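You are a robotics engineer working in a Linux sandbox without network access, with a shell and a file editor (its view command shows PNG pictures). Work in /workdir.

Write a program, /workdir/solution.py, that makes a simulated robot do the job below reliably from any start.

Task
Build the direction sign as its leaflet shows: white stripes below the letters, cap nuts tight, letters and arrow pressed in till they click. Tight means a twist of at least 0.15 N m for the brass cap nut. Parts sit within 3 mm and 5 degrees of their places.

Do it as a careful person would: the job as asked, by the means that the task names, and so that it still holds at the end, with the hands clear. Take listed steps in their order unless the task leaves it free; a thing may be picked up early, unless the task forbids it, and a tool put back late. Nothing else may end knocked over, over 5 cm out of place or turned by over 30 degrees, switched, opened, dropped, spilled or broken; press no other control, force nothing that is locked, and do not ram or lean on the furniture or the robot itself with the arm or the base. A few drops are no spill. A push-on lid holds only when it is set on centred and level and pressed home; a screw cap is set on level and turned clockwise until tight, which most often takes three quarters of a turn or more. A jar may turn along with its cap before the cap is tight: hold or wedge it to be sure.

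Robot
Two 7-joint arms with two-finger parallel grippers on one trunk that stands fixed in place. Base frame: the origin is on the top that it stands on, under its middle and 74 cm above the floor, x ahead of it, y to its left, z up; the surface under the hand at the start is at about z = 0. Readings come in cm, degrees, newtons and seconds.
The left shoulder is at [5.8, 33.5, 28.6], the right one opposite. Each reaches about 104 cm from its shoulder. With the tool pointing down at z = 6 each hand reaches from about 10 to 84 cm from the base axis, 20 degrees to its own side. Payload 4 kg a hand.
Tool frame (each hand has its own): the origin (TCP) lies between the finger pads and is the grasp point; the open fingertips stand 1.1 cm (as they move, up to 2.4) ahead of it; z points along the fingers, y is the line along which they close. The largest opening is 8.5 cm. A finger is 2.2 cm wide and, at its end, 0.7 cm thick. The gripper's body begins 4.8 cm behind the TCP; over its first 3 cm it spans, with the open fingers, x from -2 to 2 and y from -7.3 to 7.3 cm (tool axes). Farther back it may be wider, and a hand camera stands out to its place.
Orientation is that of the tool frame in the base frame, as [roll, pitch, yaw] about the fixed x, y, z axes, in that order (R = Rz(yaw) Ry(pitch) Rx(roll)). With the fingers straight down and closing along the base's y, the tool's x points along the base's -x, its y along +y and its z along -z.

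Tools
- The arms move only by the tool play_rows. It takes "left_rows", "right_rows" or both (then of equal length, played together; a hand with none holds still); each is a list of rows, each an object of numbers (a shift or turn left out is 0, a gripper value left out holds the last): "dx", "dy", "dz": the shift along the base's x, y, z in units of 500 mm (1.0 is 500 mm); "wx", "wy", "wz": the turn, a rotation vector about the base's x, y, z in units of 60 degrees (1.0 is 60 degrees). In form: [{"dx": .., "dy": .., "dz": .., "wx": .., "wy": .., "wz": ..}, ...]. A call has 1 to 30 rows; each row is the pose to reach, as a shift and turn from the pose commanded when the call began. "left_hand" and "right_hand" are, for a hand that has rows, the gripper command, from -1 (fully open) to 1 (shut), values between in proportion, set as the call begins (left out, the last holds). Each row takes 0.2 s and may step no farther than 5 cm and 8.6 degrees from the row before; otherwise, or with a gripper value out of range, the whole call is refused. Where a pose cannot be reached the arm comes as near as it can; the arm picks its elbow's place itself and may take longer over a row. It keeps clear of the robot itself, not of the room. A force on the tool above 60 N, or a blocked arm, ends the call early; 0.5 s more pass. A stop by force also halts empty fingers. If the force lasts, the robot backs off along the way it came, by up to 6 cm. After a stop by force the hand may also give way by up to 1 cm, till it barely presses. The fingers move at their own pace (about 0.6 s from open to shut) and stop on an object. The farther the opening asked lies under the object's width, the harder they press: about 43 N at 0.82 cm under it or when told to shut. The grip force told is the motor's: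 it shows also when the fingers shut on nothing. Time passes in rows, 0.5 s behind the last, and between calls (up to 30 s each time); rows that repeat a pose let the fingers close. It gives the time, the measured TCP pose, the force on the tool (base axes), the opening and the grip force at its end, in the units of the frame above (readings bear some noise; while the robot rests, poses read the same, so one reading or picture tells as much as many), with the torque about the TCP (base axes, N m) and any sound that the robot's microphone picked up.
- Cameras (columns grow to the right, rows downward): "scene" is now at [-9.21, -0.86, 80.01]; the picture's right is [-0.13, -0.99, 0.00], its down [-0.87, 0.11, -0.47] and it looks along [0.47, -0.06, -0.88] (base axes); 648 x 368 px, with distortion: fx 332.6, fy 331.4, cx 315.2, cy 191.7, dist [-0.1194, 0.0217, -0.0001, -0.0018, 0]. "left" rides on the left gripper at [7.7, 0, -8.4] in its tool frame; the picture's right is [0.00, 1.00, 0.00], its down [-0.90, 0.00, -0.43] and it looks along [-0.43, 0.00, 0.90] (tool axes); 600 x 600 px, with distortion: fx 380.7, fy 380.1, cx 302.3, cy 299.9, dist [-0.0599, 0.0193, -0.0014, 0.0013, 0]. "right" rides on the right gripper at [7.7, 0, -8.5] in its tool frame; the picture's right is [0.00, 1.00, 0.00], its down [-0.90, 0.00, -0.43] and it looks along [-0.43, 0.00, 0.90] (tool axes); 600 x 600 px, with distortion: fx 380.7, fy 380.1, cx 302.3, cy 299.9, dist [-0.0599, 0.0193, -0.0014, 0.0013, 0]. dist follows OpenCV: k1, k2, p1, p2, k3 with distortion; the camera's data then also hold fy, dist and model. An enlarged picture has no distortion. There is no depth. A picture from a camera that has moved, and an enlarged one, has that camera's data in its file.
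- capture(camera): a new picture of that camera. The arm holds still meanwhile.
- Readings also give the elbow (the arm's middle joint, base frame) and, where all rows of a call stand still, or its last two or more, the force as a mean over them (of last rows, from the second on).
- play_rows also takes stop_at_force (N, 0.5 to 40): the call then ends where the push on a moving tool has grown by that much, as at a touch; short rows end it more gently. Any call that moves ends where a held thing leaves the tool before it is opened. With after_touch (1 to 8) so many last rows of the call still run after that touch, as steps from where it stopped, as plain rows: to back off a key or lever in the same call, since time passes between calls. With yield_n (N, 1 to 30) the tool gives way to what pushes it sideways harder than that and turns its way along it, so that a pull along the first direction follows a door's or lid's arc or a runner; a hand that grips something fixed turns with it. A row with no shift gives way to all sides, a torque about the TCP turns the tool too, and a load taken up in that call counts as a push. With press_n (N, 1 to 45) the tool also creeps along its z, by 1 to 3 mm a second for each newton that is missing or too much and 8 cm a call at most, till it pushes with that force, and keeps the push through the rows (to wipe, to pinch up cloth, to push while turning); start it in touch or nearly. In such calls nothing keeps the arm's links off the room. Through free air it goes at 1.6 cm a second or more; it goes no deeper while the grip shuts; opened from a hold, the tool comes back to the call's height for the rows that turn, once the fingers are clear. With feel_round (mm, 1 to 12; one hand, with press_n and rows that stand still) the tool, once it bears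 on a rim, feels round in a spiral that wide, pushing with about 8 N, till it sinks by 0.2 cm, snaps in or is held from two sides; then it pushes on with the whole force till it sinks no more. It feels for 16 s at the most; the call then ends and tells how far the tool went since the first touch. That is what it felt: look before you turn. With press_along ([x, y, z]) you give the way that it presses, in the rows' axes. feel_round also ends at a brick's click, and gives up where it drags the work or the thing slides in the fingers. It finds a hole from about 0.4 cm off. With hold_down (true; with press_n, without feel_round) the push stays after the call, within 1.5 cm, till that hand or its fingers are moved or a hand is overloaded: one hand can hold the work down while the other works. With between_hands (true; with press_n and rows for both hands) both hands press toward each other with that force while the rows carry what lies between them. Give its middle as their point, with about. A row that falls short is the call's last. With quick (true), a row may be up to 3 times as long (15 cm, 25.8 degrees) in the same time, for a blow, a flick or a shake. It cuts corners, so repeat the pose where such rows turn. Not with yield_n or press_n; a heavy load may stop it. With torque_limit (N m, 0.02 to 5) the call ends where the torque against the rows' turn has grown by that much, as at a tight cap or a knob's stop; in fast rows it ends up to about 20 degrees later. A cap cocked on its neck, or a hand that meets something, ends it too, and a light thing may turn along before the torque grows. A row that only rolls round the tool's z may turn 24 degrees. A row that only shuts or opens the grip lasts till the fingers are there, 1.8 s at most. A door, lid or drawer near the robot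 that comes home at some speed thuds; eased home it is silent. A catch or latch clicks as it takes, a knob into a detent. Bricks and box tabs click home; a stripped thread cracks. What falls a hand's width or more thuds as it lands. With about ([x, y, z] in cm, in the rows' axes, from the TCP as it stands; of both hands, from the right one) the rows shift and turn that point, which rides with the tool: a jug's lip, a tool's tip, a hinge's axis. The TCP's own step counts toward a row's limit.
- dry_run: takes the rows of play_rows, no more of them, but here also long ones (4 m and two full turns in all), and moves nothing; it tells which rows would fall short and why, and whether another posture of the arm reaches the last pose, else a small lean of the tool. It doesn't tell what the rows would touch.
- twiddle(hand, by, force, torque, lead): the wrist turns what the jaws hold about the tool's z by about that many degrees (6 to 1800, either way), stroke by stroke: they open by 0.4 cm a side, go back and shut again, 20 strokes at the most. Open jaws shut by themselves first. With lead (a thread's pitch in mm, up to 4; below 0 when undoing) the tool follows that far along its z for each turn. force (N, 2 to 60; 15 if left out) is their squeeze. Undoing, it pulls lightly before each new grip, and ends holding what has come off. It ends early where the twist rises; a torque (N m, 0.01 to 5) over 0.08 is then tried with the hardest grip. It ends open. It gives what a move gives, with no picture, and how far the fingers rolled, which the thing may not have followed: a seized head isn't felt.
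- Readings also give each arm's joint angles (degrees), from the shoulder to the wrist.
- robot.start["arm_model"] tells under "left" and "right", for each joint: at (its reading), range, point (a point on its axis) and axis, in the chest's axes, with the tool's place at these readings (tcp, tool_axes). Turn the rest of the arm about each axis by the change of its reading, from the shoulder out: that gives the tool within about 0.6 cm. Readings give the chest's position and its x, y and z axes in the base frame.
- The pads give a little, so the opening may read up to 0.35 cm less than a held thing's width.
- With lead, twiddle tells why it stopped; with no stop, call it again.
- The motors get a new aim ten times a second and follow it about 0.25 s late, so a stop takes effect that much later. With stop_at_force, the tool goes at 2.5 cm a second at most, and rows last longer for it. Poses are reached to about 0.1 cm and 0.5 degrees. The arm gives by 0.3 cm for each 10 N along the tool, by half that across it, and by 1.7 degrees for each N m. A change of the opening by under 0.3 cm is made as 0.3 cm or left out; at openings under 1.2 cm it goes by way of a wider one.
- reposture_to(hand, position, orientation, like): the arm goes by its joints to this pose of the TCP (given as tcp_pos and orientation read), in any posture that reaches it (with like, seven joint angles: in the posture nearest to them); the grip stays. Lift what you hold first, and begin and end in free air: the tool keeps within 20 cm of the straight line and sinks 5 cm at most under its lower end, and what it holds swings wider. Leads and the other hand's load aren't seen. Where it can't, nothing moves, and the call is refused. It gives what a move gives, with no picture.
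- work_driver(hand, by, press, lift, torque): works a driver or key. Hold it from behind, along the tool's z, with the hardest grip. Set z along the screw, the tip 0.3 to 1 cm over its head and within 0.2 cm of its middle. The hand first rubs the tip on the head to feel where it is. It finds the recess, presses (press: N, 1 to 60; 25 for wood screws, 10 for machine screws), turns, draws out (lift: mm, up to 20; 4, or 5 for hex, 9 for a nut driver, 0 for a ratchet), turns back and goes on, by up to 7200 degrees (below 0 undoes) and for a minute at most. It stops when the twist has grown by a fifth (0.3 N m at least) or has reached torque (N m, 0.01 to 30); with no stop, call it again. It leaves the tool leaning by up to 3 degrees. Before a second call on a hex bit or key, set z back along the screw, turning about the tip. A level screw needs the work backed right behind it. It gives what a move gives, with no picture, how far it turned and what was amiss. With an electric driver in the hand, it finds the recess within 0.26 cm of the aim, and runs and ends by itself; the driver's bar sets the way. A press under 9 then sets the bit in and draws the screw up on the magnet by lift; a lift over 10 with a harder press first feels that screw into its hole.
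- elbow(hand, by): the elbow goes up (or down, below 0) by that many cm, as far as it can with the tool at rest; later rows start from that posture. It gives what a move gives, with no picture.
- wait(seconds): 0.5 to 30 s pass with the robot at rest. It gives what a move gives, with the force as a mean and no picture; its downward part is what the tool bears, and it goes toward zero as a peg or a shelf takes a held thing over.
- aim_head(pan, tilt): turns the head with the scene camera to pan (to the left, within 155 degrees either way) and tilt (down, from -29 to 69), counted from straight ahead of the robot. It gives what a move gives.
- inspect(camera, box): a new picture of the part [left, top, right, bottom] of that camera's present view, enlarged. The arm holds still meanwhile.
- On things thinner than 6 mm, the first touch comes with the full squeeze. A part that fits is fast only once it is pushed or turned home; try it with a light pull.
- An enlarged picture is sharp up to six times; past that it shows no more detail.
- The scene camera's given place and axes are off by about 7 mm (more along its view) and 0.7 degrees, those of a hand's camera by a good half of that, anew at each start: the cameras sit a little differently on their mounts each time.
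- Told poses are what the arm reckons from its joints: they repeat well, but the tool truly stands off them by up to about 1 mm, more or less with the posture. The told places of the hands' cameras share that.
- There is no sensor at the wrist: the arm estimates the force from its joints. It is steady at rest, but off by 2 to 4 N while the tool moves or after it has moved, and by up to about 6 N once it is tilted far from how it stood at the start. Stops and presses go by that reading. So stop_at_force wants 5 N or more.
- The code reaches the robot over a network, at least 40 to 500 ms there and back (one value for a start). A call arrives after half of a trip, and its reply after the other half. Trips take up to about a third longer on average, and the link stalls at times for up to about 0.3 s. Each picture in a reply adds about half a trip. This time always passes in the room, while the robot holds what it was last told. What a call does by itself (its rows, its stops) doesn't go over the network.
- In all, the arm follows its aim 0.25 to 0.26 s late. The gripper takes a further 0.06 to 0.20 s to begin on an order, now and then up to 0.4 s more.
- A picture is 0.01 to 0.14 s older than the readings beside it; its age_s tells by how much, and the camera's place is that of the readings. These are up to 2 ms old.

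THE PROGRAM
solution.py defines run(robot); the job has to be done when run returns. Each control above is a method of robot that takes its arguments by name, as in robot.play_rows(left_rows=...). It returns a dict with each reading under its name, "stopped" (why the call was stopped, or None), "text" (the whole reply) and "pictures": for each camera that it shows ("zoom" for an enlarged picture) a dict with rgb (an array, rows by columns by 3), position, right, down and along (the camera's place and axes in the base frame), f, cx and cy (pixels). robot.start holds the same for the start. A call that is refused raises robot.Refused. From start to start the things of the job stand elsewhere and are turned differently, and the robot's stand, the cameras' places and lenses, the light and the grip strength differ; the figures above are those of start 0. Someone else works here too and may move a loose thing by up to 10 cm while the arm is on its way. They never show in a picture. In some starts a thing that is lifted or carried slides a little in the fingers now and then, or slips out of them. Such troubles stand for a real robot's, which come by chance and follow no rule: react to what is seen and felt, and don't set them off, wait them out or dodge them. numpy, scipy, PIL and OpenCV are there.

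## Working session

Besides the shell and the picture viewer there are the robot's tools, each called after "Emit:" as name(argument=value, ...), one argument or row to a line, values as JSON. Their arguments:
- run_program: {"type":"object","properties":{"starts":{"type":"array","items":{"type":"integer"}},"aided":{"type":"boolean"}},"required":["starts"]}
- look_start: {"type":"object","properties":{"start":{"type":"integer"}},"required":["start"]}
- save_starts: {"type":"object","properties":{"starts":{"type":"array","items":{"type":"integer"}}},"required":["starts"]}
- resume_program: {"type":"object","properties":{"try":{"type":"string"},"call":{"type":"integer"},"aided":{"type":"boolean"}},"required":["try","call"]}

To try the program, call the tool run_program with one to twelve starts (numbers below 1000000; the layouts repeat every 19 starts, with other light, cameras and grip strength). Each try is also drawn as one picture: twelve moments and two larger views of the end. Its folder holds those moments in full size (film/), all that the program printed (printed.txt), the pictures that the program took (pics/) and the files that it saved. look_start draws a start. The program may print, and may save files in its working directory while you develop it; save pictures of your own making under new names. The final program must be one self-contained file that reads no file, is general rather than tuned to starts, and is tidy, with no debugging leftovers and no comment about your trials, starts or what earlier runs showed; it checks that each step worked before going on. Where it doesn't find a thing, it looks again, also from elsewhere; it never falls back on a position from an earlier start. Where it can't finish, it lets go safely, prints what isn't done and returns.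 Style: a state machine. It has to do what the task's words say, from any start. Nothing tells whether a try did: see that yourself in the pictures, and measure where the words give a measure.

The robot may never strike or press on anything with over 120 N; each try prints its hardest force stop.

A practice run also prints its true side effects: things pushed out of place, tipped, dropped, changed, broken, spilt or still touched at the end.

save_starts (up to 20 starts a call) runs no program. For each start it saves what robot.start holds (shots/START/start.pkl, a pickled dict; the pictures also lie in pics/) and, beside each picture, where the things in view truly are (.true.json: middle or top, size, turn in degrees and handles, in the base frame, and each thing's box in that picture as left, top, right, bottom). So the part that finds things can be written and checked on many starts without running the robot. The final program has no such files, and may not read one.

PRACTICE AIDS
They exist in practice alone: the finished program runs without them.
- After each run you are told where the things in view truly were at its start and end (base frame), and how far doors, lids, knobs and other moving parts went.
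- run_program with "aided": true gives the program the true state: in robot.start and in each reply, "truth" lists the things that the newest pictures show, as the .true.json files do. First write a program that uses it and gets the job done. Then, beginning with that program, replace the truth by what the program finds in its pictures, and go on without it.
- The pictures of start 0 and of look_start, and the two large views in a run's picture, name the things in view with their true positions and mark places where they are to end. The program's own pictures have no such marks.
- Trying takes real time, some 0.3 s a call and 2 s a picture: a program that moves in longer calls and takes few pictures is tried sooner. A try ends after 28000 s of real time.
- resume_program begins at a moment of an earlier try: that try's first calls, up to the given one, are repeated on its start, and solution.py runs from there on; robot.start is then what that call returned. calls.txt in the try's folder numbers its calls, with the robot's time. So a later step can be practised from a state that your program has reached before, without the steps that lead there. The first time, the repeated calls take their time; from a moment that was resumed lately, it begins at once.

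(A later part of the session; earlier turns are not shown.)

```bash
cd /workdir && cat src/75_watching.py src/70_eyes.py
```

```text
# ---------------------------------------------------------------- looking at the work

IN_SEAT = (0.06, 0.06, 0.005, 0.02, 0.02, 0.2)         # the play of a part in its seat


class Watcher:
    """Finds single parts and the sign exactly, with the hand cameras."""

    def __init__(self, eyes):
        self.eyes, self.body, self.bench = eyes, eyes.body, eyes.bench

    def view_from_above(self, point, away, hand, yaw):
        """Brings a camera over a point, that of the given hand if it can; returns the hand."""
        for hand in (hand, HANDS[hand == "left"]):
            if self.eyes.hand_view(hand, point, away, yaw + np.array([0, 30, -30, 60, -60, 90, -90, 135, -135, 180]), (20, 5, 35, -15)):
                return hand
        raise Trouble("no camera gets a view of the place")

    def find_again(self, part, hand, yaw):
        """Looks at a loose part and its neighbours anew; returns the part, or None, and the picture."""
        self.bench.loose = [other for other in self.bench.loose if other is not part]
        slat = part.kind in ROW_ACROSS
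        for away, radius, round_by in ((42, 32, 0), (46, 32, 60)) if slat else ((24, 9, 0), (36, 17, 45)):
            hand = self.view_from_above(part.middle, away, hand, yaw + round_by)
            picture = self.body.view_of(hand, part.middle, radius)
            if slat:
                self.eyes.set_slats(picture, part.middle[:2] - radius, part.middle[:2] + radius)
            else:
                self.eyes.update(picture, part.middle, radius, expected=part)
            found = [other for other in self.bench.of_kind(part.kind) if np.linalg.norm(other.middle - part.middle) < radius]
            if found:
                again = min(found, key=lambda other: np.linalg.norm(other.middle - part.middle))
                again.failures = part.failures
                return again, picture
        return None, None

    def refine(self, hand, part, frame, earlier):
        """The pose of a loose part from an earlier picture and a new one, or None if it has moved."""
        shape, cover = part.shape, self.bench.things(part)
        pictures = [earlier, self.body.view_of(hand, part.middle, shape.radius + 1.2)]
        freedom = (0.5, 0.5, 0.2, 1, 1, 0.1) if part.kind in ROUND else (0.5, 0.5, 0.1, 0.3, 0.3, 2)
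        stable, over = [], []
        if part.kind in LETTERS:
            freedom, stable = (0.5, 0.5, 0.3, 8, 8, 8), stable_near(part.kind, frame)
        if part.kind in (*LETTERS, "nut"):
            over = [place for way in stable_near(part.kind, turned_over(part.kind, frame))
                    for place in resting_places(part, way, earlier.eye, self.bench)]
        stable, over = ([fit_lying(shape, guess, pictures, COARSE_TO_FINE, cover, 0.3)[0] for guess in ways] for ways in (stable, over))
        ways = stable + over + [fit(shape, guess, pictures, freedom, COARSE_TO_FINE[1:], cover)[0] for guess in [frame] + stable]
        merits = np.array([merit(shape, way, pictures, cover) for way in ways])
        merits[:len(stable)] += 0.08 * np.abs(merits[:len(stable)])
        found = ways[merits.argmax()]
        shares = [support(shape, found, [picture], cover, reach) for picture, reach in zip(pictures, (0.1, 0.03))]
        DEBUG("refined", part.kind, apply(found, shape.middle), twist_between(frame, found).round(2), np.round(shares, 2), merits.round(), len(stable), len(over), "tilt", round(angle_between(found[:3, 2], UP)))
        DEBUG_PIC("refine", pictures[1], [(shape, found)], cover)
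        return found if min(shares) > 0.45 else None

    def in_hand(self, hand, part, held, picture):
        """How a part lies in the fingers, in the tool frame, or None. It may have slid or swung between them."""
        tool, shape = self.body.tool(hand), part.shape
        pinched = np.abs(held[1, :3]) > 0.7
        freedom = np.r_[np.where(pinched, 0.05, 0.5), np.where(pinched, 6, 0.5)]
        found, share = fit(shape, tool @ held, [picture], freedom, COARSE_TO_FINE[2:])
        if share < 0.8 or distance(found, tool @ held) > 0.05:
            best = merit(shape, found, [picture])
            best += 0.08 * abs(best)
            pivot = shift(z=finger_reach(self.body.opening(hand)) - 0.5)
            for x, z, angle in itertools.product((0, -0.45, 0.45), (0, 0.35, 0.7, -0.35), (0, -12, 12)):
                guess = tool @ shift(x, 0, z) @ pivot @ spin(y=angle) @ inverse(pivot) @ held
                other = fit(shape, guess, [picture], freedom, COARSE_TO_FINE[1:])
                worth = merit(shape, other[0], [picture])
                if worth > best:
                    (found, share), best = other, worth
        DEBUG("in hand", part.kind, twist_between(tool @ held, found).round(3), round(share, 2), "opening", self.body.opening(hand))
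        DEBUG_PIC("hand", picture, [(shape, found)])
        return inverse(tool) @ found if share > 0.5 else None

    def locate_sign(self, pictures, reaches=COARSE_TO_FINE):
        """Fits the plate with what is built on it to the pictures; tells whether they bear that out."""
        bench, sign = self.bench, self.bench.whole_sign()
        cover = [(part.shape, part.frame) for part in bench.fixtures + bench.loose]
        guess = shift(*bench.plate.frame[:2, 3]) @ spin(z=heading(bench.plate.frame))
        frame, share = fit(sign, guess, pictures, LEVEL, reaches, cover)
        firm = firm_support(sign, frame, pictures, cover)
        DEBUG("plate", frame[:3, 3], round(heading(frame), 2), twist_between(bench.plate.frame, frame).round(3), round(share, 2), round(firm, 2))
        DEBUG_PIC("plate", pictures[-1], [(sign, frame)], cover)
        if firm > 0.35:
            bench.plate.frame = frame
        return firm > 0.35

    def find_sign(self, hand):
        """Finds the sign from above; if it has been moved, from the head first. Returns the hand that looked."""
        for _ in range(2):
            hand = self.view_from_above(self.bench.plate.middle, 34, hand, yaw_of(self.body.tool(hand)))
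            picture = self.body.picture(hand)
            if self.locate_sign([picture], (0.8, 0.6, 0.4) + COARSE_TO_FINE):
                return hand, picture
            self.eyes.find_plate()
        raise Trouble("the sign does not look as it should")

    def locate_seat(self, kind, seat, pictures):
        """The pose of a seat, from the stud or the slat that forms it."""
        goal = self.bench.plate.frame @ seat
        if kind in ROW_ACROSS:
            return goal
        name, base = ("stud", shift(*seat[:2, 3])) if kind in ROUND else (LETTERS[kind][0], seats(LETTERS[kind][0])[0])
        cover = [(part.shape, part.frame) for part in self.bench.fitted() if part.kind != name]
        guess = self.bench.plate.frame @ base
        found, share = fit(SHAPES[name], guess, pictures, IN_SEAT, COARSE_TO_FINE[3:], cover)
        DEBUG("seat", name, twist_between(guess, found).round(3), round(share, 2))
        DEBUG_PIC("seat", pictures[-1], [(SHAPES[name], found)], cover)
        return found @ inverse(guess) @ goal

    def seated(self, hand, kind, seat):
        """How high a part stands above its seat, or None if the hand camera does not show it in place."""
        bench, shape = self.bench, SHAPES[kind]
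        frame = bench.plate.frame @ seat
        picture = self.body.view_of(hand, apply(frame, shape.middle), shape.radius + 3)
        sign, cover = bench.whole_sign(), [(shape, frame), (shape, frame @ shift(z=0.5))]
        plate, share = fit(sign, bench.plate.frame, [picture], (0.2, 0.2, 0.005, 0.01, 0.01, 0.2), cover=cover)
        if share > 0.35:
            bench.plate.frame = plate
        frame = bench.plate.frame @ seat
        tilt, cover = 3 if kind in LETTERS else 0.3, [(sign, bench.plate.frame)]
        fits = [fit(shape, frame @ shift(z=height), [picture], (0.03, 0.03, 0.5, tilt, tilt, 0.5), COARSE_TO_FINE[1:], cover)
                for height in (0, 0.3, 0.6)]
        found, share = max(fits, key=lambda way: merit(shape, way[0], [picture], cover))
        off = inverse(frame) @ found
        DEBUG("seated", kind, twist_between(frame, found).round(3), round(share, 2), bench.plate.frame[:3, 3], round(heading(bench.plate.frame), 2))
        DEBUG_PIC("seated", picture, [(shape, found), (sign, bench.plate.frame)], cover)
        return off[2, 3] if share > 0.5 and in_place(kind, off) else None

    def shows_built(self, picture, part):
        """Whether a picture of the whole sign bears out a part that has been built in."""
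        frame = self.bench.plate.frame @ part.frame
        cover = [(other.shape, other.frame) for other in self.bench.fitted() if distance(other.frame, frame) > 0.1]
        found, share = fit(part.shape, frame, [picture], (0.05, 0.05, 0.02, 0.3, 0.3, 0.5), COARSE_TO_FINE[2:], cover)
        DEBUG("review", part.kind, twist_between(frame, found).round(2), round(share, 2))
        return share > 0.5 and distance(found, frame) < 0.25

# ---------------------------------------------------------------- looking

# The furniture, from the middle of the wooden board that is screwed to the table.
TABLE_CORNERS = ((-42.6, -93.5), (37.7, 32.0))
RESTS = {"green": (0.4, -62.0), "blue": (0.4, -71.0)}
# Yaw, tilt, distance and step aside of the views from which a hand camera is calibrated.
CALIBRATION_VIEWS = [(0, 13, 40, 0)] + [(*view, aside) for view in ((0, 13, 30), (60, -8, 26), (125, 24, 27), (10, 34, 24), (-55, -8, 28), (-120, 20, 25))
                                        for aside in (-9, 9)]
HEAD_AIMS = ((-10, 66), (-25, 60), (10, 60), (-10, 50))


class Eyes:
    """Keeps the bench and the room up to date from pictures."""

    def __init__(self, body, bench):
        self.body, self.bench, self.room = body, bench, body.room
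        self.grid = self.unseen = None

    def wide_views(self):
        """Pictures from the head with the arms out of the way, one aim after the other."""
        for hand in HANDS:
            self.body.park(hand)
        for pan, tilt in HEAD_AIMS:
            self.body.aim_head(pan, tilt)
            yield self.body.picture("scene")

    def find_room(self):
        first = self.body.covered(copy.copy(self.body.cameras["scene"].first))
        for picture in itertools.chain([first], self.wide_views()):
            board = find_large("board", picture, Room(), (-5, -90), (80, 80))
            if board is not None:
                self.set_board(board)
                self.room.leaflet = find_leaflet(picture, self.room)
                if self.room.leaflet is not None:
                    return
        raise Trouble("the wooden board and the leaflet were not found")

    def set_board(self, frame):
        self.room.table = tuple(frame[:2, 3] + corner for corner in TABLE_CORNERS)
        self.bench.fixtures = [Part("board", frame)] + [
            Part("rest", shift(*frame[:2, 3]) @ shift(x + along, y)) for x, y in RESTS.values() for along in (-10.3, 10.3)]

    def find_plate(self):
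        slats = [part.kind for part in self.bench.built if part.kind in ROW_ACROSS]
        for picture in self.wide_views():
            frame = find_large("plate", picture, self.room, *self.room.table, slats)
            if frame is not None:
                self.set_plate(frame)
                return
        raise Trouble("the backplate was not found")

    def set_plate(self, frame):
        """The plate looks the same both ways round: it keeps the way that it had, or is read from the robot's side."""
        way = self.bench.plate.frame[:3, 0] if self.bench.plate else (0.2, -1, 0)
        level = shift(*frame[:2, 3]) @ spin(z=heading(frame))
        self.bench.plate = Part("plate", level if level[:3, 0] @ way > 0 else level @ spin(z=180))

    def set_slats(self, picture, low, high):
        """Finds the loose slats anew that a picture shows between two corners. The head sees them only roughly."""
        for colour in ROW_ACROSS:
            frame = find_large(colour, picture, self.room, low, high) if self.bench.free_seats(colour) else None
            if frame is None or picture.camera.name == "scene" and any(
                    angle_between(known.frame[:3, 3] - picture.eye, frame[:3, 3] - picture.eye) < 1 for known in self.bench.of_kind(colour)):
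                continue
            self.bench.loose = [part for part in self.bench.loose if part.kind != colour] + [Part(colour, frame)]

    def hand_view(self, hand, point, away, yaws, tilts, aside=0.0):
        """Goes to the first of the viewpoints that the hand reaches with ease; tells whether there was one."""
        options = []
        for yaw, tilt in itertools.product(yaws, tilts):
            tool = self.body.viewpoint(hand, point, away, yaw, tilt) @ shift(y=aside)
            posture, cost = self.body.reach(hand, [tool], TRAVEL_FLOOR)
            if posture is not None and self.body.foreseen(hand, tool, posture).shows(point[None], grow=2).all():
                options.append((cost + 0.05 * len(options), hand, tool))
                if cost < 1 and self.go_to_any(options[-1:]):
                    return True
        return self.go_to_any(options) is not None

    def go_to_any(self, options):
        """Takes a hand to the cheapest of some poses that it finds a way to; returns that hand, or None."""
        for _, hand, tool in sorted(options, key=lambda option: option[0])[:4]:
            with contextlib.suppress(NoWay):
                self.body.travel(hand, tool)
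                return hand
        return None

    def calibrate(self, hand, kinds, middle):
        """Finds the hand camera's true place from views of large things from several sides; returns those things."""
        camera = self.body.cameras[hand]
        outward = math.degrees(math.atan2(*(middle - self.body.arms[hand].shoulder)[1::-1]))
        for _ in range(3):
            pictures = []
            for yaw, tilt, away, aside in CALIBRATION_VIEWS:
                yaws, tilts = outward + yaw * np.array([1, 0.8, 0.6, 0.4]), (tilt, (tilt + 13) / 2, 13)
                if self.hand_view(hand, middle, away, yaws, tilts, aside):
                    pictures.append(self.body.picture(hand))
            camera.correction, camera.offsets = np.eye(4), np.zeros(7)
            parts = [Part(kind, find_large(kind, first, self.room, middle[:2] - 32, middle[:2] + 32)) for kind in kinds for first in pictures[:1]]
            parts = [part for part in parts if part.frame is not None]
            if not parts:
                continue
            levels = [shift(*part.frame[:2, 3], REST_TOP * (part.kind in RESTS)) @ spin(z=heading(part.frame)) for part in parts]
            frames = adjust([(part.shape, level, np.array(ON_LEVEL)) for part, level in zip(parts, levels)], pictures,
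                            (0.8, 0.6, 0.4, 0.3, 0.2, 0.13, 0.08, 0.05, 0.04, 0.03), camera)
            parts = [Part(part.kind, frame) for part, frame in zip(parts, frames)]
            shares = [max(support(part.shape, part.frame, [picture]) for part in parts) for picture in pictures]
            DEBUG("calibrated", hand, twist_between(np.eye(4), camera.correction), camera.offsets.round(2), [part.frame[:3, 3].round(2).tolist() for part in parts], np.round(shares, 2))
            if len(pictures) >= 7 and min(shares) > 0.4:
                return parts
            middle = np.mean([part.middle for part in parts], axis=0)
        raise Trouble(f"the {hand} camera could not be calibrated")

    def calibrate_head(self, anchors):
        """Finds the head camera's true place from large things whose poses the hand cameras have given."""
        camera, wide = self.body.cameras["scene"], next(self.wide_views())
        camera.correction = np.eye(4)
        points, pixels = [], []
        for part in anchors:
            seen = find_large(part.kind, wide, self.room, part.middle[:2] - 22, part.middle[:2] + 22)
            if seen is not None and distance(seen, part.frame) < 6:
                corners = part.shape.corners[part.shape.corners[:, 2] > 0]
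                points.append(apply(part.frame, corners))
                pixels.append(wide.project(apply(seen if seen[:3, 0] @ part.frame[:3, 0] > 0 else seen @ spin(z=180), corners)))

        def misfit(twist):
            camera.correction = twisted(np.eye(4), twist)
            return np.concatenate([twist / 0.7] + [(wide.project(known) - shown).ravel() for known, shown in zip(points, pixels)])

        misfit(least_squares(misfit, np.zeros(6), loss="soft_l1").x)
        DEBUG("head", len(points), twist_between(np.eye(4), camera.correction), np.abs(misfit(twist_between(np.eye(4), camera.correction))[6:]).max(initial=0).round(2))

    def tiles(self):
        """Enlarged pictures from the head that cover the table."""
        wide = next(self.wide_views())
        pixels = wide.project(self.grid)
        size = np.array(wide.rgb.shape[1::-1])
        pixels = pixels[wide.shows(self.grid)]
        low, high, tile = np.maximum(pixels.min(axis=0) - 8, 0), np.minimum(pixels.max(axis=0) + 8, size), size // 3
        counts = np.ceil((high - low - 32) / (tile - 32)).astype(int)
        corners = itertools.product(*(np.linspace(low[k], high[k] - tile[k], counts[k]) for k in (0, 1)))
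        return [self.body.picture("scene", (*corner, *(corner + tile))) for corner in map(np.array, corners)
                if (box_gap(pixels, corner + 10, corner + tile - 10) < 0).any()]

    def set_up(self):
        """Finds the room, calibrates the cameras and finds the parts."""
        self.find_room()
        board, = self.calibrate("left", ["board"], self.bench.fixtures[0].middle)
        self.set_board(board.frame)
        self.bench.loose = self.calibrate("right", list(RESTS), board.middle + (*np.mean(list(RESTS.values()), axis=0), 0))
        self.calibrate_head([board] + self.bench.loose)
        x, y = np.meshgrid(*(np.arange(low + 2, high - 1, 2.0) for low, high in zip(*self.room.table)))
        grid = np.c_[x.ravel(), y.ravel(), np.ones(x.size)]
        near = np.min([np.linalg.norm(grid[:, :2] - arm.shoulder[:2], axis=1) for arm in self.body.arms.values()], axis=0)
        self.grid = grid[(near < 80) & (near > 5) & (np.linalg.norm(grid[:, :2], axis=1) > 5) & (self.room.gap(grid) > -1)]
        self.survey()

    def survey(self):
        """Looks over the whole table from the head."""
        self.find_plate()
        wide = next(self.wide_views())
        wide.cover = []
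        leaflet = find_leaflet(wide, self.room)
        self.room.leaflet = self.room.leaflet if leaflet is None else leaflet
        self.set_slats(self.body.covered(wide), *self.room.table)
        self.unseen = np.ones(len(self.grid), bool)
        done = []
        for picture in self.tiles():
            done += self.update(picture, keep=done)

    def update(self, picture, middle=None, radius=40.0, keep=(), expected=None):
        """Finds the small parts anew that a picture shows in full, round a point; returns them."""
        shown = self.grid[picture.shows(self.grid)]
        if middle is not None:
            shown = shown[np.abs(shown - middle)[:, :2].max(axis=1) < radius]
        if len(shown) < 4:
            return []
        low, high = shown[:, :2].min(axis=0) - 3, shown[:, :2].max(axis=0) + 3
        ring = np.pad(circle(1, corners=10), ((0, 0), (0, 1)))

        def in_view(points, margin):
            round_about = (points[:, None] + margin * ring).reshape(-1, 3)
            clear = picture.shows(round_about, grow=0.5) & (box_gap(round_about[:, :2], low, high) < 0)
            return clear.reshape(len(points), -1).all(axis=1)

        self.bench.loose = [part for part in self.bench.loose if part.kind not in KIT or part in keep
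                            or not in_view(part.middle[None], part.shape.radius + 0.8)[0]]
        found = Spotter(picture, self.bench, self.room, low, high).parts(self.bench.wanted(), expected)
        self.bench.loose += found
        self.unseen &= ~in_view(self.grid, 3.0)
        DEBUG("seen", picture.camera.name, *[(part.kind, part.middle.round(1).tolist(), round(part.worth, 2)) for part in found])
        return found

    def hunt(self, kind):
        """The loose parts of a kind. If none is known, looks where no picture has shown the table, then over the
        whole table from the head, and at last everywhere from close by."""
        if not self.search(kind):
            self.survey()
            if not self.search(kind):
                self.unseen[:] = True
                self.search(kind)
        return self.bench.of_kind(kind)

    def search(self, kind):
        """Looks with the hand cameras at the unseen places until a part of the kind is found."""
        for _ in range(40):
            if self.bench.of_kind(kind) or not self.unseen.any():
                break
            cells = self.grid[self.unseen]
            weights = np.exp(-0.5 * (np.linalg.norm(cells - self.bench.plate.middle, axis=1) / 30) ** 2)
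            crowd = np.exp(-0.5 * np.sum((cells[:, None] - cells) ** 2, axis=2) / 3 ** 2) @ weights
            target = cells[crowd.argmax()]
            options = []
            for hand, yaw, tilt in itertools.product(HANDS, range(0, 360, 45), (13, -15, 35)):
                tool = self.body.viewpoint(hand, target, 32, yaw, tilt)
                posture, cost = self.body.reach(hand, [tool], TRAVEL_FLOOR)
                if posture is not None:
                    shown = self.body.foreseen(hand, tool, posture).shows(cells, grow=2.5)
                    shown &= np.linalg.norm(cells - target, axis=1) < 20
                    cost += np.abs(posture - self.body.posture(hand)).max() / 100
                    options += [(-weights[shown].sum() / (6 + cost), hand, tool)] * bool(shown[crowd.argmax()])
            hand = self.go_to_any(options)
            if hand:
                picture = self.body.picture(hand)
                if kind in ROW_ACROSS:
                    self.set_slats(picture, target[:2] - 35, target[:2] + 35)
                self.update(picture, target, 26, keep=list(self.bench.loose))
            self.unseen &= np.linalg.norm(self.grid - target, axis=1) > 4
        return self.bench.of_kind(kind)
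```

```bash
cd /workdir && cat src/30_body.py
```

```text
# ---------------------------------------------------------------- the room

LEAFLET_WIDTH, LEAFLET_TOP = 42.0, (13.9, 26.2)        # its top edge is so far behind and above its foot
TRAVEL_FLOOR = 5.4          # fingertips and loads travel above this height, clear of studs and nuts
DRAWN_IN = np.array([0, 8, 0, 118, 0, 54, 0.0])        # a posture with the hand close to the shoulder
ARM_GIVE = 0.037            # cm for each newton along the tool


class Trouble(Exception):
    """A step did not work."""


class NoWay(Trouble):
    """The arm has not moved, as it finds no way to where it should go."""


class Room:
    """What the arms have to keep away from, as far as it has been seen."""

    def __init__(self):
        self.table = None       # lowest and highest x and y; walls stand at the far and the right edge
        self.leaflet = None     # frame in the middle of its foot, x pointing away from the reader

    def on_table(self, points, margin=0.0):
        low, high = self.table
        return ((points[..., :2] > low + margin) & (points[..., :2] < high - margin)).all(axis=-1)

    def gap(self, points):
        """Distance of points from the walls and the leaflet, less a margin."""
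        gaps = np.full(points.shape[:-1], 100.0)
        if self.table is not None:
            low, high = self.table
            gaps = np.minimum(high[0] - points[..., 0], points[..., 1] - low[1]) - 2.0
        if self.leaflet is not None:
            x, y, z = np.moveaxis(apply(inverse(self.leaflet), points), -1, 0)
            sine, cosine = unit(LEAFLET_TOP)
            front = np.maximum(z * sine - x * cosine, z - LEAFLET_TOP[1] - 1)
            beside = np.abs(y) - LEAFLET_WIDTH / 2
            outside = np.hypot(np.maximum(front, 0), np.maximum(beside, 0))
            gaps = np.minimum(gaps, outside + np.minimum(np.maximum(front, beside), 0) - 0.8)
        return gaps


# ---------------------------------------------------------------- moving

def sphere_gaps(centres, radii, others):
    spans = np.linalg.norm(centres[:, :, None] - others[..., None, :, :3], axis=-1)
    return (spans - radii[:, None] - others[..., None, :, 3]).min(axis=(1, 2))


def subdivide(start, poses, step=4.8):
    """Poses from start through the given ones, no farther apart than a row may be."""
    rows = []
    for target in poses:
        offset, twist = target[:3, 3] - start[:3, 3], turn_vector(target[:3, :3] @ start[:3, :3].T)
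        count = max(1, math.ceil(max(np.linalg.norm(offset) / step, np.linalg.norm(twist) / 8.3)))
        rows += [pose(start[:3, 3] + offset * k / count, turn(twist * k / count) @ start[:3, :3])
                 for k in range(1, count + 1)]
        start = target
    return rows


class Body:
    """The robot: its readings, safe movements and pictures. One arm works while the other is parked."""

    def __init__(self, robot):
        self.robot = robot
        self.reading = robot.start
        self.tools = {hand: tool_pose(robot.start, hand) for hand in HANDS}
        self.aims = dict(self.tools)        # the commanded poses, which rows refer to
        self.arms = {hand: Arm(hand, robot.start) for hand in HANDS}
        self.room = Room()
        self.parked = set()
        self.clicks = 0
        self.random = np.random.default_rng(0)
        self.cameras = {name: Camera(name, robot.start) for name in ("scene",) + HANDS}

    def tool(self, hand):
        return self.tools[hand]

    def posture(self, hand):
        return np.array(self.reading[hand + "_joint angles"])

    def opening(self, hand):
        return self.reading[hand + "_gripper_width"]

    def force(self, hand):
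        return np.array(self.reading[hand + "_force"])

    def arm_error(self, hand):
        return self.cameras[hand].arm_error(self.arms[hand].levers(self.posture(hand)))

    def call(self, control, **arguments):
        try:
            self.reading = getattr(self.robot, control)(**arguments)
        except self.robot.Refused as refusal:
            raise NoWay(f"{control} was refused: {refusal}")
        self.tools = {hand: self.arm_error(hand) @ tool_pose(self.reading, hand) for hand in HANDS}
        self.clicks += any(sound in str(self.reading.get("heard")) for sound in ("snap", "click"))
        if "hand" in arguments:
            self.aims[arguments["hand"]] = self.tools[arguments["hand"]]
        return self.reading

    def aim_head(self, pan, tilt):
        if np.abs(np.subtract(self.reading["head pan, tilt"], (pan, tilt))).max() > 0.5:
            self.call("aim_head", pan=pan, tilt=tilt)

    def parking(self, hand):
        return np.array([0, -25, 0, 75, 0, 108, np.clip(self.posture(hand)[6], -130, 130)], float)

    def clearance(self, hand, postures, floor=None, other_parked=True, opening=None):
        """For each posture, the room left to the table, the furniture and the robot itself."""
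        arm = self.arms[hand]
        other = HANDS[hand == "left"]
        centres, radii = arm.spheres(postures, self.opening(hand) if opening is None else opening)
        others, other_radii = self.arms[other].spheres(
            self.parking(other) if other_parked and other not in self.parked else self.posture(other))
        robot = np.concatenate([MAST_SPHERES, self.arms[other].foot_spheres, np.c_[others[0], other_radii]])
        upper_arm = np.concatenate([centres[:, :4], np.broadcast_to(radii[:4, None], (len(centres), 4, 1))], axis=2)
        links, hand_end = len(LINK_SPHERES), len(radii) - len(arm.load)
        gaps = [(self.room.gap(centres) - radii)[:, 1:].min(axis=1),
                (centres[:, :hand_end, 2] - radii[:hand_end]).min(axis=1),
                (centres[:, 1:links, 2] - radii[1:links]).min(axis=1) - TRAVEL_FLOOR,
                sphere_gaps(centres[:, 1:], radii[1:], robot) - 1.0,
                sphere_gaps(centres[:, links - 2:], radii[links - 2:], arm.foot_spheres) - 1.0,
                sphere_gaps(centres[:, links - 1:], radii[links - 1:], upper_arm) - 1.0]
        if floor is not None:
            tips = apply_each(arm.chain(postures)[2], (0, 0, 2.5))[:, 2]
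            gaps += [tips - floor, (centres[:, links:, 2] - np.minimum(radii[links:], 1.5)).min(axis=1) - floor]
        return np.min(gaps, axis=0)

    def postures(self, hand, poses, floor=None, opening=None):
        """The postures at the first pose from which the hand gets to all of them, with their costs, the best first."""
        arm = self.arms[hand]
        postures, swivels = arm.postures_for(poses[0])
        costs, reached = np.abs(swivels) / 25, np.ones(len(postures), bool)
        later = postures
        for target in poses:
            if not reached.any():
                return []
            later, there = arm.settle(later, target)
            clearance, room = self.clearance(hand, later, floor, opening=opening), arm.limit_room(later)
            floor = None
            reached &= there & (clearance > 0) & (room > 2)
            strain = np.maximum(12 - room, 0) / 4 + np.maximum(20 - later[:, 5], 0) / 10
            costs += (strain + np.maximum(1.5 - clearance, 0) / 2) / len(poses)
        return [(postures[k], costs[k]) for k in np.argsort(costs) if reached[k]]

    def reach(self, hand, poses, floor=None, opening=None):
        return next(iter(self.postures(hand, poses, floor, opening)), (None, math.inf))

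    def play(self, hand, poses, opening=None, **options):
        """Plays tool poses as rows; returns why it stopped early, if it did."""
        for first in range(0, len(poses), 30):
            start, error, rows = self.aims[hand], self.arm_error(hand), []
            for target in poses[first:first + 30]:
                offset = (target[:3, 3] - start[:3, 3]) / 50
                twist = turn_vector(target[:3, :3] @ start[:3, :3].T) / 60
                rows.append(dict(zip(("dx", "dy", "dz", "wx", "wy", "wz"), map(float, (*offset, *twist)))))
            if opening is not None:
                options[hand + "_hand"] = float(np.clip(1 - 2 * opening / FULL_OPENING, -1, 1))
            stopped = self.call("play_rows", **{hand + "_rows": rows}, **options)["stopped"]
            target = self.arm_error(hand) @ inverse(error) @ target
            lag = twist_between(target, self.tool(hand))
            if "press_n" in options:
                self.aims[hand] = pose(-ARM_GIVE * self.force(hand)[2] * UP) @ self.tool(hand)
            elif stopped or np.linalg.norm(lag[:3]) > 2.5:
                self.aims[hand] = self.tool(hand)
            else:
                self.aims[hand] = twisted(target, 0.3 * lag)
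            if stopped:
                return stopped
        return None

    def grip(self, hand, opening, rows=3):
        self.play(hand, [self.aims[hand]] * rows, opening)
        return self.opening(hand)

    def rest(self, hand):
        self.play(hand, [self.aims[hand]] * 2)

    def line(self, hand, *poses, step=4.0, opening=None, **options):
        """Moves straight through the poses; returns why it stopped early, if it did."""
        return self.play(hand, subdivide(self.aims[hand], poses, step), opening, **options)

    def move(self, hand, *poses, step=4.0, opening=None):
        """Moves straight through the poses, which have to be reached."""
        stopped = self.line(hand, *poses, step=step, opening=opening)
        if not stopped and distance(self.tool(hand), poses[-1]) > 0.4:
            self.aims[hand] = self.tool(hand)
            stopped = self.line(hand, poses[-1], step=step)
        if stopped or distance(self.tool(hand), poses[-1]) > 0.6:
            raise Trouble(f"the {hand} hand fell short of its pose: {stopped or 'out of reach'}")

    def trim(self, hand, target, within=0.04):
        """Takes out what is left sideways between the tool and a pose that it has nearly reached."""
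        for _ in range(4):
            left = (target - self.tool(hand))[:2, 3]
            DEBUG("trim", left.round(3), level=2)
            if np.linalg.norm(left) < within:
                break
            self.play(hand, [shift(*0.6 * left) @ self.aims[hand]] * 2)
            self.aims[hand] = target

    def can_follow(self, hand, poses, floor=None):
        postures = self.arms[hand].follow(self.posture(hand), subdivide(self.tool(hand), poses))
        return postures is not None and postures[:, 5].min() > 0 and self.clearance(hand, postures, floor, False).min() > 0

    def reposture(self, hand, posture, splits=3):
        """Goes to a posture by the joints; in shorter steps, if the robot refuses the whole one."""
        target = self.arms[hand].chain(posture)[2][0]
        angles = Rotation.from_matrix(target[:3, :3]).as_euler("xyz", degrees=True)
        try:
            reply = self.call("reposture_to", hand=hand, position=target[:3, 3].tolist(),
                              orientation=angles.tolist(), like=posture.tolist())
        except NoWay:
            DEBUG("refused", splits, self.posture(hand).round(), posture.round())
            if not splits:
                raise
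            self.reposture(hand, (self.posture(hand) + posture) / 2, splits - 1)
            return self.reposture(hand, posture, splits - 1)
        if reply["stopped"]:
            raise Trouble(f"the {hand} arm was stopped: {reply['stopped']}")

    @staticmethod
    def between(first, second, step=3.0):
        return np.linspace(first, second, 2 + int(np.abs(second - first).max() / step))

    def joint_path(self, hand, goal):
        """Postures to pass on a clear way to the goal posture."""
        start = self.posture(hand)
        least = min(0.0, *(self.clearance(hand, np.array([start, goal]), TRAVEL_FLOOR, False) - 0.1))

        def clear(first, second):
            return self.clearance(hand, self.between(first, second), TRAVEL_FLOOR, False).min() > least

        if clear(start, goal):
            return [goal]
        raised = np.array([0, -8, 0, -4, 0, 12, 0.0])
        own = np.array([1, 0, 0, 0, 0, 0, 1])
        vias = [(start + goal) / 2 + k * raised for k in (0.5, 1, 2)]
        for end in (start, goal, (start + goal) / 2):
            vias += [end + k * raised for k in (0.5, 1.5)] + [own * end + DRAWN_IN + k * raised for k in (0, 1.5)]
        for _ in range(60):
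            middle = start + (goal - start) * self.random.uniform(size=7)
            vias.append(middle + self.random.uniform(0, 2.5) * raised + self.random.normal(size=7) * (20, 6, 15, 8, 10, 6, 25))
        vias = np.array(vias)
        vias = vias[(self.arms[hand].limit_room(vias) > 3) & (self.clearance(hand, vias, TRAVEL_FLOOR, False) > 0.5)]
        lengths = np.linalg.norm(vias - start, axis=1) + np.linalg.norm(vias - goal, axis=1)
        leaving, arriving = [], []
        for via in vias[np.argsort(lengths)]:
            leaves, arrives = clear(start, via), clear(via, goal)
            if leaves and arrives:
                return [via, goal]
            leaving += [via] * bool(leaves)
            arriving += [via] * bool(arrives)
        for first in leaving[:8]:
            for second in arriving[:8]:
                if clear(first, second):
                    return [first, second, goal]
        raise NoWay(f"there is no clear way for the {hand} arm")

    def go_to_posture(self, hand, goal, opening=None):
        """Follows a clear joint path: by rows where the arm keeps to it by itself, else by its joints."""
        arm = self.arms[hand]
        for via in self.joint_path(hand, goal):
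            tools = arm.chain(self.between(self.posture(hand), via, 0.5))[2]
            poses = [self.tool(hand)]
            for tool, ahead in zip(tools, tools[1:]):
                if distance(poses[-1], ahead) > 4.7 or np.linalg.norm(turn_vector(inverse(poses[-1]) @ ahead)) > 8.2:
                    poses.append(tool)
            poses = poses[1:] + [tools[-1]]
            planned = self.clearance(hand, self.between(self.posture(hand), via), None, False).min()
            postures = arm.follow(self.posture(hand), poses)
            if (postures is not None and arm.limit_room(postures).min() > min(8, arm.limit_room(self.posture(hand)))
                    and (np.abs(postures[-1] - via) < (35, 35, 35, 35, 60, 35, 60)).all() and postures[:, 5].min() > 0
                    and self.clearance(hand, postures, None, False).min() > min(planned - 0.2, 3.0)):
                stopped = self.line(hand, *poses, step=4.8, opening=opening)
                DEBUG("rows", hand, len(poses), "want", via.round(), "pred", postures[-1].round(), "got", self.posture(hand).round(), level=2)
                if stopped:
                    raise Trouble(f"the {hand} arm was stopped: {stopped}")
                if distance(self.tool(hand), poses[-1]) < 0.5:
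                    continue
            DEBUG("reposture", hand, self.posture(hand).round(), via.round())
            self.reposture(hand, via)

    def raised(self, hand, tool):
        """The lowest pose straight above this one at which the hand and its load may travel."""
        spheres = np.concatenate([hand_spheres(self.opening(hand)), self.arms[hand].load, [(0, 0, 2.5, 0)]])
        lowest = (apply(tool, spheres[:, :3])[:, 2] - np.minimum(spheres[:, 3], 1.5)).min()
        return tool if lowest > TRAVEL_FLOOR else shift(z=TRAVEL_FLOOR + 0.5 - lowest) @ tool

    def rise(self, hand):
        above = self.raised(hand, self.tool(hand))
        if distance(above, self.tool(hand)) > 0.1:
            self.move(hand, above, step=2.5)

    def park(self, hand):
        if hand not in self.parked:
            self.rise(hand)
            try:
                self.go_to_posture(hand, self.parking(hand))
            except NoWay:
                self.go_to_posture(hand, self.posture(hand) * (1, 0, 0, 0, 0, 0, 1) + DRAWN_IN)
                self.go_to_posture(hand, self.parking(hand))
            self.parked.add(hand)

    def travel(self, hand, target, then=(), opening=None):
        """Goes to a pose in free air, in a posture from which the poses in `then` can be reached."""
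        self.park(HANDS[hand == "left"])
        self.parked.discard(hand)
        self.rise(hand)
        if opening is not None and opening < self.opening(hand) - 1:
            self.grip(hand, opening, 1)
        above = self.raised(hand, target)
        poses = [above, target, *then]
        near = distance(self.tool(hand), above) < 15
        if not (near and self.can_follow(hand, poses) and self.can_follow(hand, [above], TRAVEL_FLOOR - 0.5)):
            self.take_up_posture(hand, poses, opening)
        self.move(hand, above, target, opening=opening)

    def take_up_posture(self, hand, poses, opening):
        """Goes to the first of the poses in one of the postures that reach them all."""
        for posture, _ in self.postures(hand, poses)[:4]:
            with contextlib.suppress(NoWay):
                self.go_to_posture(hand, posture, opening)
                if not self.can_follow(hand, poses):
                    self.reposture(hand, posture)
                return
        raise NoWay(f"the {hand} hand cannot get to its pose")

    def picture(self, name, box=None):
        """A picture, or an enlarged part of it, with what the robot and the leaflet cover in it."""
        if box is None:
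            data = self.robot.capture(camera=name)["pictures"][name]
        else:
            data = self.robot.inspect(camera=name, box=[int(v) for v in box])["pictures"]["zoom"]
        picture = Picture(self.cameras[name], data)
        if name in HANDS:
            picture.levers = self.arms[name].levers(self.posture(name))
            self.tools[name] = self.arm_error(name) @ picture.told @ inverse(picture.camera.mount)
        return self.covered(picture)

    def foreseen(self, hand, tool, posture):
        """A stand-in for the picture that a hand camera would take with the other arm parked."""
        picture = copy.copy(self.cameras[hand].first)
        picture.told = tool @ self.cameras[hand].mount
        other = HANDS[hand == "left"]
        return self.covered(picture, {hand: posture, other: self.parking(other)}, tool)

    def covered(self, picture, postures=None, tool=None):
        picture.cover, spheres = [], [MAST_SPHERES[MAST_SPHERES[:, 2] < 70]]
        for hand, arm in self.arms.items():
            posture = postures[hand] if postures else self.posture(hand)
            spheres += [arm.foot_spheres, arm.outline_spheres(posture, hand != picture.camera.name)]
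        picture.spheres = np.concatenate(spheres)
        if self.room.leaflet is not None:
            picture.cover.append((SHAPES["leaflet"], self.room.leaflet @ spin(x=90)))
        if picture.camera.name in HANDS:
            tool = self.tool(picture.camera.name) if tool is None else tool
            opening = self.opening(picture.camera.name)
            picture.cover += [(SHAPES["finger"], tool @ spin(z=side) @ shift(0, opening / 2, finger_reach(opening)))
                              for side in (0, 180)] + [(SHAPES["palm"], tool)]
        return picture

    def view_of(self, hand, point, radius):
        """An enlarged picture of the ball round a point, from where the hand camera is."""
        return self.picture(hand, self.cameras[hand].box_round(self.tool(hand), point, radius))

    def viewpoint(self, hand, point, away, yaw, tilt=0.0):
        """The tool pose from which the hand camera has a point clear of the fingers, so far away."""
        tool = pointing_down((0, 0, 0), yaw, tilt)
        return pose(point - apply(self.cameras[hand].on(tool), away * unit((0, -0.2, 1)))) @ tool
```

```bash
cd /workdir && cat src/20_arm.py src/50_bench.py
```

```text
# ---------------------------------------------------------------- the arms

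# Spheres (x, y, z, radius) round the wrist, the gripper's body and the camera, in the tool frame.
WRIST_SPHERES = [(0, 0, -24, 4.5), (0, 0, -19, 4.5), (0, 0, -15, 4.3), (0, 0, -11, 4.0), (0, 0, -7, 2.8), (5.6, 2.5, -15, 2.3),
                 (5.6, -2.5, -15, 2.3), (8.2, 0, -10.5, 2.2), (-4.4, 0, -9.6, 1.7), (-4.4, 0, -11.5, 1.7)]
# Spheres along the links: (joint from, joint to, fraction, radius).
LINK_SPHERES = np.array([
    (1, 3, 0.0, 6.5), (1, 3, 0.2, 5.0), (1, 3, 0.4, 4.8), (1, 3, 0.6, 4.8), (1, 3, 0.8, 5.0),
    (3, 5, 0.0, 6.5), (3, 5, 0.25, 4.8), (3, 5, 0.5, 4.2), (3, 5, 0.75, 4.2), (3, 5, 1.0, 5.2)])
MAST_SPHERES = np.array(
    [(0, 0, 0, 5.2), (0, 0, 2.5, 5.0), (0, 0, 6, 3.6), (-5, 0, 9, 4.0), (-10, 0, 82, 8.0)]
    + [(x, y, 9.5, 1.5) for x in (6.1, 4.4, 2.7) for y in (-1.4, 0, 1.4)]
    + [(2.3 - 0.265 * z, 0, z, 2.5) for z in range(9, 76, 3)], float)
FINGER_WIDTH, FINGER_THICKNESS, FULL_OPENING = 2.2, 0.7, 8.52


def finger_reach(opening):
    """How far the fingertips stand ahead of the TCP."""
    return math.sqrt(5.715 ** 2 - (opening / 2 - 0.55) ** 2) - 3.28


def hand_spheres(opening):
    """Spheres round the hand at an opening; the finger pads are treated apart."""
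    knuckle, joint = np.array([0, 5.3 + 0.08 * opening, -7.2 - 0.25 * opening, 1.6]), np.array([0, 2.2 + 0.43 * opening, -3.4 - 0.15 * opening, 1.6])
    finger = np.array([knuckle, joint, (knuckle + joint) / 2, (0, 1.2 + opening / 4, -5.8, 2.1)])
    return np.concatenate([WRIST_SPHERES, finger, finger * (1, -1, 1, 1)])


class Arm:
    """Kinematics of one arm; the methods take many postures at once."""

    def __init__(self, name, start):
        model = start["arm_model"][name]
        chest = pose(start["chest position"], np.array(start["chest axes"]).T)
        self.name = name
        self.at = np.array(model["at"])
        self.limits = np.array(model["range"])
        self.points = apply(chest, model["point"])
        self.axes = unit(np.array(model["axis"]) @ chest[:3, :3].T)
        self.tool = chest @ pose(model["tcp"], Rotation.from_matrix(np.array(model["tool_axes"]).T).as_matrix())
        points, axes, tool = (value[0] for value in self.chain(np.zeros(7)))
        self.signs = np.sign(axes[:, 1] + axes[:, 2])
        self.shoulder = np.array([points[0, 0], points[0, 1], points[1, 2]])
        self.upper, self.fore = points[3, 2] - points[1, 2], points[5, 2] - points[3, 2]
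        self.hand_length = tool[2, 3] - points[5, 2]
        self.foot_spheres = np.array([(*self.shoulder[:2], z, 4.8) for z in range(0, 25, 4)])
        self.load = np.zeros((0, 4))

    def chain(self, postures):
        """Joint points, joint axes and tool poses."""
        postures = np.atleast_2d(postures)
        count = len(postures)
        turns = Rotation.from_rotvec(((postures - self.at)[..., None] * self.axes).reshape(-1, 3), degrees=True)
        turns = turns.as_matrix().reshape(count, 7, 3, 3)
        frame = np.tile(np.eye(4), (count, 1, 1))
        step = frame.copy()
        points, axes = np.empty((count, 7, 3)), np.empty((count, 7, 3))
        for j in range(7):
            points[:, j] = frame[:, :3, :3] @ self.points[j] + frame[:, :3, 3]
            axes[:, j] = frame[:, :3, :3] @ self.axes[j]
            step[:, :3, :3] = turns[:, j]
            step[:, :3, 3] = self.points[j] - turns[:, j] @ self.points[j]
            frame = frame @ step
        return points, axes, frame @ self.tool

    def levers(self, posture):
        """For each joint, the matrix that gives how a point on the hand moves for each degree."""
        points, axes, _ = (value[0] for value in self.chain(posture))
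        levers = np.zeros((7, 4, 4))
        levers[:, :3, :3], levers[:, :3, 3] = np.cross(np.eye(3), axes[:, None]), np.cross(points, axes)
        return np.radians(levers)

    def spheres(self, postures, opening=FULL_OPENING):
        """Centres (postures x spheres x 3) and radii of the spheres round the links, hand and load."""
        points, _, tools = self.chain(postures)
        first, second = points[:, LINK_SPHERES[:, 0].astype(int)], points[:, LINK_SPHERES[:, 1].astype(int)]
        links = first + (second - first) * LINK_SPHERES[:, 2, None]
        carried = np.concatenate([hand_spheres(opening), self.load])
        hand = carried[:, :3] @ tools[:, :3, :3].transpose(0, 2, 1) + tools[:, None, :3, 3]
        return np.concatenate([links, hand], axis=1), np.r_[LINK_SPHERES[:, 3], carried[:, 3]]

    def outline_spheres(self, posture, with_hand):
        """Spheres close enough together to tell what the arm hides."""
        centres, radii = self.spheres(posture)
        spheres, links = np.c_[centres[0], radii], len(LINK_SPHERES)
        halfway = (spheres[:links - 1] + spheres[1:links]) / 2
        return np.concatenate([spheres[:None if with_hand else links], halfway])

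    def settle(self, postures, target):
        """Newton steps from the postures to the tool pose; also tells which of them got there."""
        postures = np.array(np.atleast_2d(postures), float)
        for step in range(7):
            points, axes, tools = self.chain(postures)
            twist = np.radians(turn_vector(target[:3, :3] @ tools[:, :3, :3].transpose(0, 2, 1)))
            error = np.c_[target[:3, 3] - tools[:, :3, 3], 30 * twist]
            reached = np.abs(error).max(axis=1) < 0.03
            if reached.all() or step == 6:
                break
            jacobian = np.concatenate([np.cross(axes, tools[:, None, :3, 3] - points), 30 * axes], axis=2)
            normal = jacobian.transpose(0, 2, 1) @ jacobian + 0.05 * np.eye(6)
            postures += np.clip(np.degrees((jacobian @ np.linalg.solve(normal, error[..., None]))[..., 0]), -20, 20)
        return postures, reached

    def follow(self, posture, poses):
        """The postures that the arm will take along a row of tool poses, or None where it cannot."""
        postures = []
        for target in poses:
            (posture,), (reached,) = self.settle(posture, target)
            if not reached or self.limit_room(posture) < 1.5:
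                return None
            postures.append(posture)
        return np.array(postures)

    def limit_room(self, postures):
        return np.minimum(postures - self.limits[:, 0], self.limits[:, 1] - postures).min(axis=-1)

    def span(self, target):
        """The line from the shoulder to the wrist at a tool pose, if the arm can span it."""
        line = target[:3, 3] - self.hand_length * target[:3, 2] - self.shoulder
        return line if 23.5 < np.linalg.norm(line) < self.upper + self.fore - 0.25 else None

    def postures_for(self, target):
        """Postures that reach a tool pose, with the elbow's swivel from its highest place."""
        line = self.span(target)
        if line is None:
            return np.zeros((0, 7)), np.zeros(0)
        line, span = unit(line), np.linalg.norm(line)
        swivels = np.array([0, 12, -12, 25, -25, 40, -40, 55, -55, 70, -70], float)
        up = unit(np.array([0, 0, 1.0]) - line[2] * line)
        out = np.cos(np.radians(swivels))[:, None] * up + np.sin(np.radians(swivels))[:, None] * np.cross(line, up)
        rise = math.acos((self.upper ** 2 + span ** 2 - self.fore ** 2) / (2 * self.upper * span))
        bend = 180 - math.degrees(math.acos((self.upper ** 2 + self.fore ** 2 - span ** 2) / (2 * self.upper * self.fore)))
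        upper, hinge = math.cos(rise) * line + math.sin(rise) * out, np.cross(out, line)
        elbow = np.stack([np.cross(hinge, upper), hinge, upper], axis=2)
        wrist = (elbow @ turn((0, bend, 0))).transpose(0, 2, 1) @ target[:3, :3] @ turn((0, 0, 180))
        guesses = np.c_[self.euler(elbow), np.full(len(swivels), bend), self.euler(wrist)]
        behind = np.abs(guesses[:, 2]) > 95
        guesses[behind, :3] = guesses[behind, :3] * (1, -1, 1) + (180, 0, 180)
        postures, reached = self.settle((guesses * self.signs + 180) % 360 - 180, target)
        keep = reached & (self.limit_room(postures) > 2)
        return postures[keep], swivels[keep]

    @staticmethod
    def euler(matrices):
        """Angles about z, y, z."""
        return np.degrees(np.c_[np.arctan2(matrices[:, 1, 2], matrices[:, 0, 2]),
                                np.arccos(np.clip(matrices[:, 2, 2], -1, 1)),
                                np.arctan2(matrices[:, 2, 1], -matrices[:, 2, 0])])


# ---------------------------------------------------------------- what lies on the table

ROUND = ("barrel", "nut")
KIT = {"barrel": 4, "nut": 4, **dict.fromkeys(LETTERS, 1)}
ORDER = ("barrel", "green", "blue", "nut", "I", "E", "X", "T", "W", "C", "arrow")
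SLAT_LEVEL = PLATE_TOP + BARREL_HEIGHT


def seats(kind):
    """Where parts of this kind belong, relative to the plate."""
    if kind in ROUND:
        return [shift(*stud, PLATE_TOP if kind == "barrel" else SLAT_LEVEL + SLAT_THICKNESS) for stud in STUDS]
    if kind in ROW_ACROSS:
        return [shift(0, ROW_ACROSS[kind], SLAT_LEVEL)]
    colour, place = LETTERS[kind][:2]
    return [seats(colour)[0] @ shift(place, 0, SLAT_THICKNESS)]


def entry_depth(kind):
    """How far above its seat a part meets its studs or holes."""
    return PIN_LENGTH if kind in LETTERS else STUD_TOP - seats(kind)[0][2, 3]


def release_height(kind):
    """How far above its seat a part is let go."""
    return 0.4 if kind == "I" else 0.15 if kind in LETTERS else 0.0


def in_place(kind, off):
    """Whether a part that is so far off its seat is on its studs or in its holes."""
    return np.linalg.norm(off[:2, 3]) < 0.25 and -0.4 < off[2, 3] < (0.85 if kind == "nut" else 0.5) and angle_between(off[:3, 2], UP) < 6


class Part:
    def __init__(self, kind, frame, worth=1.0):
        self.kind, self.shape, self.frame = kind, SHAPES[kind], frame
        self.worth = worth      # how well the picture matched
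        self.failures = 0

    @property
    def middle(self):
        return apply(self.frame, self.shape.middle)


def equivalents(kind, frame):
    """The poses in which a part of this kind looks the same as in the given one."""
    if kind in ("X", "I"):
        return [frame, frame @ spin(z=180)]
    if kind not in ROUND:
        return [frame]
    axis = frame[:3, 2]
    level = unit(np.cross(UP, axis)) if abs(axis[2]) < 0.98 else unit(np.cross(axis, (1, 0, 0)))
    frame = pose(frame[:3, 3], np.c_[np.cross(level, axis), level, axis])
    frames = [frame @ spin(z=angle) for angle in range(0, 360, 30)]
    if kind == "barrel":
        frames += [other @ shift(z=BARREL_HEIGHT) @ spin(y=180) for other in frames]
    return frames


def turned_over(kind, frame):
    """The pose in which a letter or nut has the same outline, but the other side up."""
    middle = pose(SHAPES[kind].middle)
    return frame @ middle @ (spin(x=180) if kind in ("E", "C", "arrow") else spin(y=180)) @ inverse(middle)


def resting(shape, down):
    """The pose on the table, over the origin, in which a direction of the shape points down."""
    axis = np.cross(down, -UP) if abs(down[2]) < 0.9999 else np.array([0, 1.0, 0])
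    frame = spin(*unit(axis) * angle_between(down, -UP)) @ shift(*-shape.middle)
    return shift(z=-apply(frame, shape.corners)[:, 2].min()) @ frame


def lying_poses(kind):
    """The ways that a part can lie: the usual, the leaning and the rare ones."""
    shape = SHAPES[kind]
    if kind in ROUND:
        return [resting(shape, -UP)], [], [resting(shape, down) for down in ((1, 0, 0), UP)[:1 + (kind == "nut")]]
    hull, weight = ConvexHull(shape.corners).equations, shape.filling.mean(axis=0)
    downs = [-UP]
    for plane in hull:
        foot = weight - (plane[:3] @ weight + plane[3]) * plane[:3]
        if (hull[:, :3] @ foot + hull[:, 3]).max() < 0.005 and all(angle_between(plane[:3], down) > 8 for down in downs):
            downs.append(plane[:3])
    usual = [abs(down[0]) > 0.9 if kind == "I" else down[2] < -0.9 for down in downs]
    upright = np.array([1.0, 0, 0]) if kind == "I" else -UP
    leaning = [turn(upright * lean) @ turn((0, 27, 0)) @ upright for lean in range(0, 360, 45)]
    return ([resting(shape, down) for down, often in zip(downs, usual) if often], [resting(shape, down) for down in leaning],
            [resting(shape, down) for down, often in zip(downs, usual) if not often])


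LYING = {kind: lying_poses(kind) for kind in KIT}


class Bench:
    """The things on the table, as far as they have been seen."""

    def __init__(self):
        self.fixtures = []      # the wooden board and the slats' rests
        self.plate = None
        self.loose = []
        self.built = []         # the parts on the plate; their frames are relative to it

    def fitted(self):
        """The built parts where they now are."""
        return [Part(part.kind, self.plate.frame @ part.frame) for part in self.built]

    def studs(self):
        return [Part("stud", self.plate.frame @ shift(*stud)) for stud in STUDS] if self.plate else []

    def sign(self):
        """Shapes and poses of the plate and of what is built on it."""
        return [(part.shape, part.frame) for part in [self.plate] + self.fitted()] if self.plate else []

    def whole_sign(self):
        """The plate and what is built on it as one shape."""
        return Shape(*self.plate.shape.prisms, *(part.shape.prisms[0].moved(part.frame[:3, 3]) for part in self.built))

    def of_kind(self, kind):
        return [part for part in self.loose if part.kind == kind]

    def free_seats(self, kind):
        taken = [part.middle for part in self.built if part.kind == kind]
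        return [seat for seat in seats(kind) if all(np.linalg.norm(seat[:3, 3] - middle) > 3 for middle in taken)]

    def seat_of(self, part):
        """The free seat that a loose part is in, or None."""
        for seat in self.free_seats(part.kind):
            for frame in equivalents(part.kind, part.frame):
                off = inverse(self.plate.frame @ seat) @ frame
                if in_place(part.kind, off) and abs(heading(off)) < 20:
                    return seat
        return None

    def to_do(self):
        return [kind for kind in ORDER if self.free_seats(kind)]

    def wanted(self):
        """The kinds of small parts that are not built in yet, with their numbers."""
        left = {kind: count - sum(part.kind == kind for part in self.built) for kind, count in KIT.items()}
        return {kind: count for kind, count in left.items() if count}

    def things(self, without=None):
        return [(part.shape, part.frame) for part in self.fixtures + self.loose if part is not without] + self.sign()

    def gap(self, points, without=None, matters=3.0):
        """Distance of points from the table and the things on it, right as far as it matters."""
        gaps = points[..., 2].copy()
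        middle = points.reshape(-1, 3).mean(axis=0)
        spread = np.linalg.norm(points - middle, axis=-1).max()
        for shape, frame in self.things(without):
            back = inverse(frame)
            if box_gap(apply(back, middle), shape.low, shape.high) < spread + matters:
                gaps = np.minimum(gaps, shape.gap(apply(back, points)))
        return gaps
```

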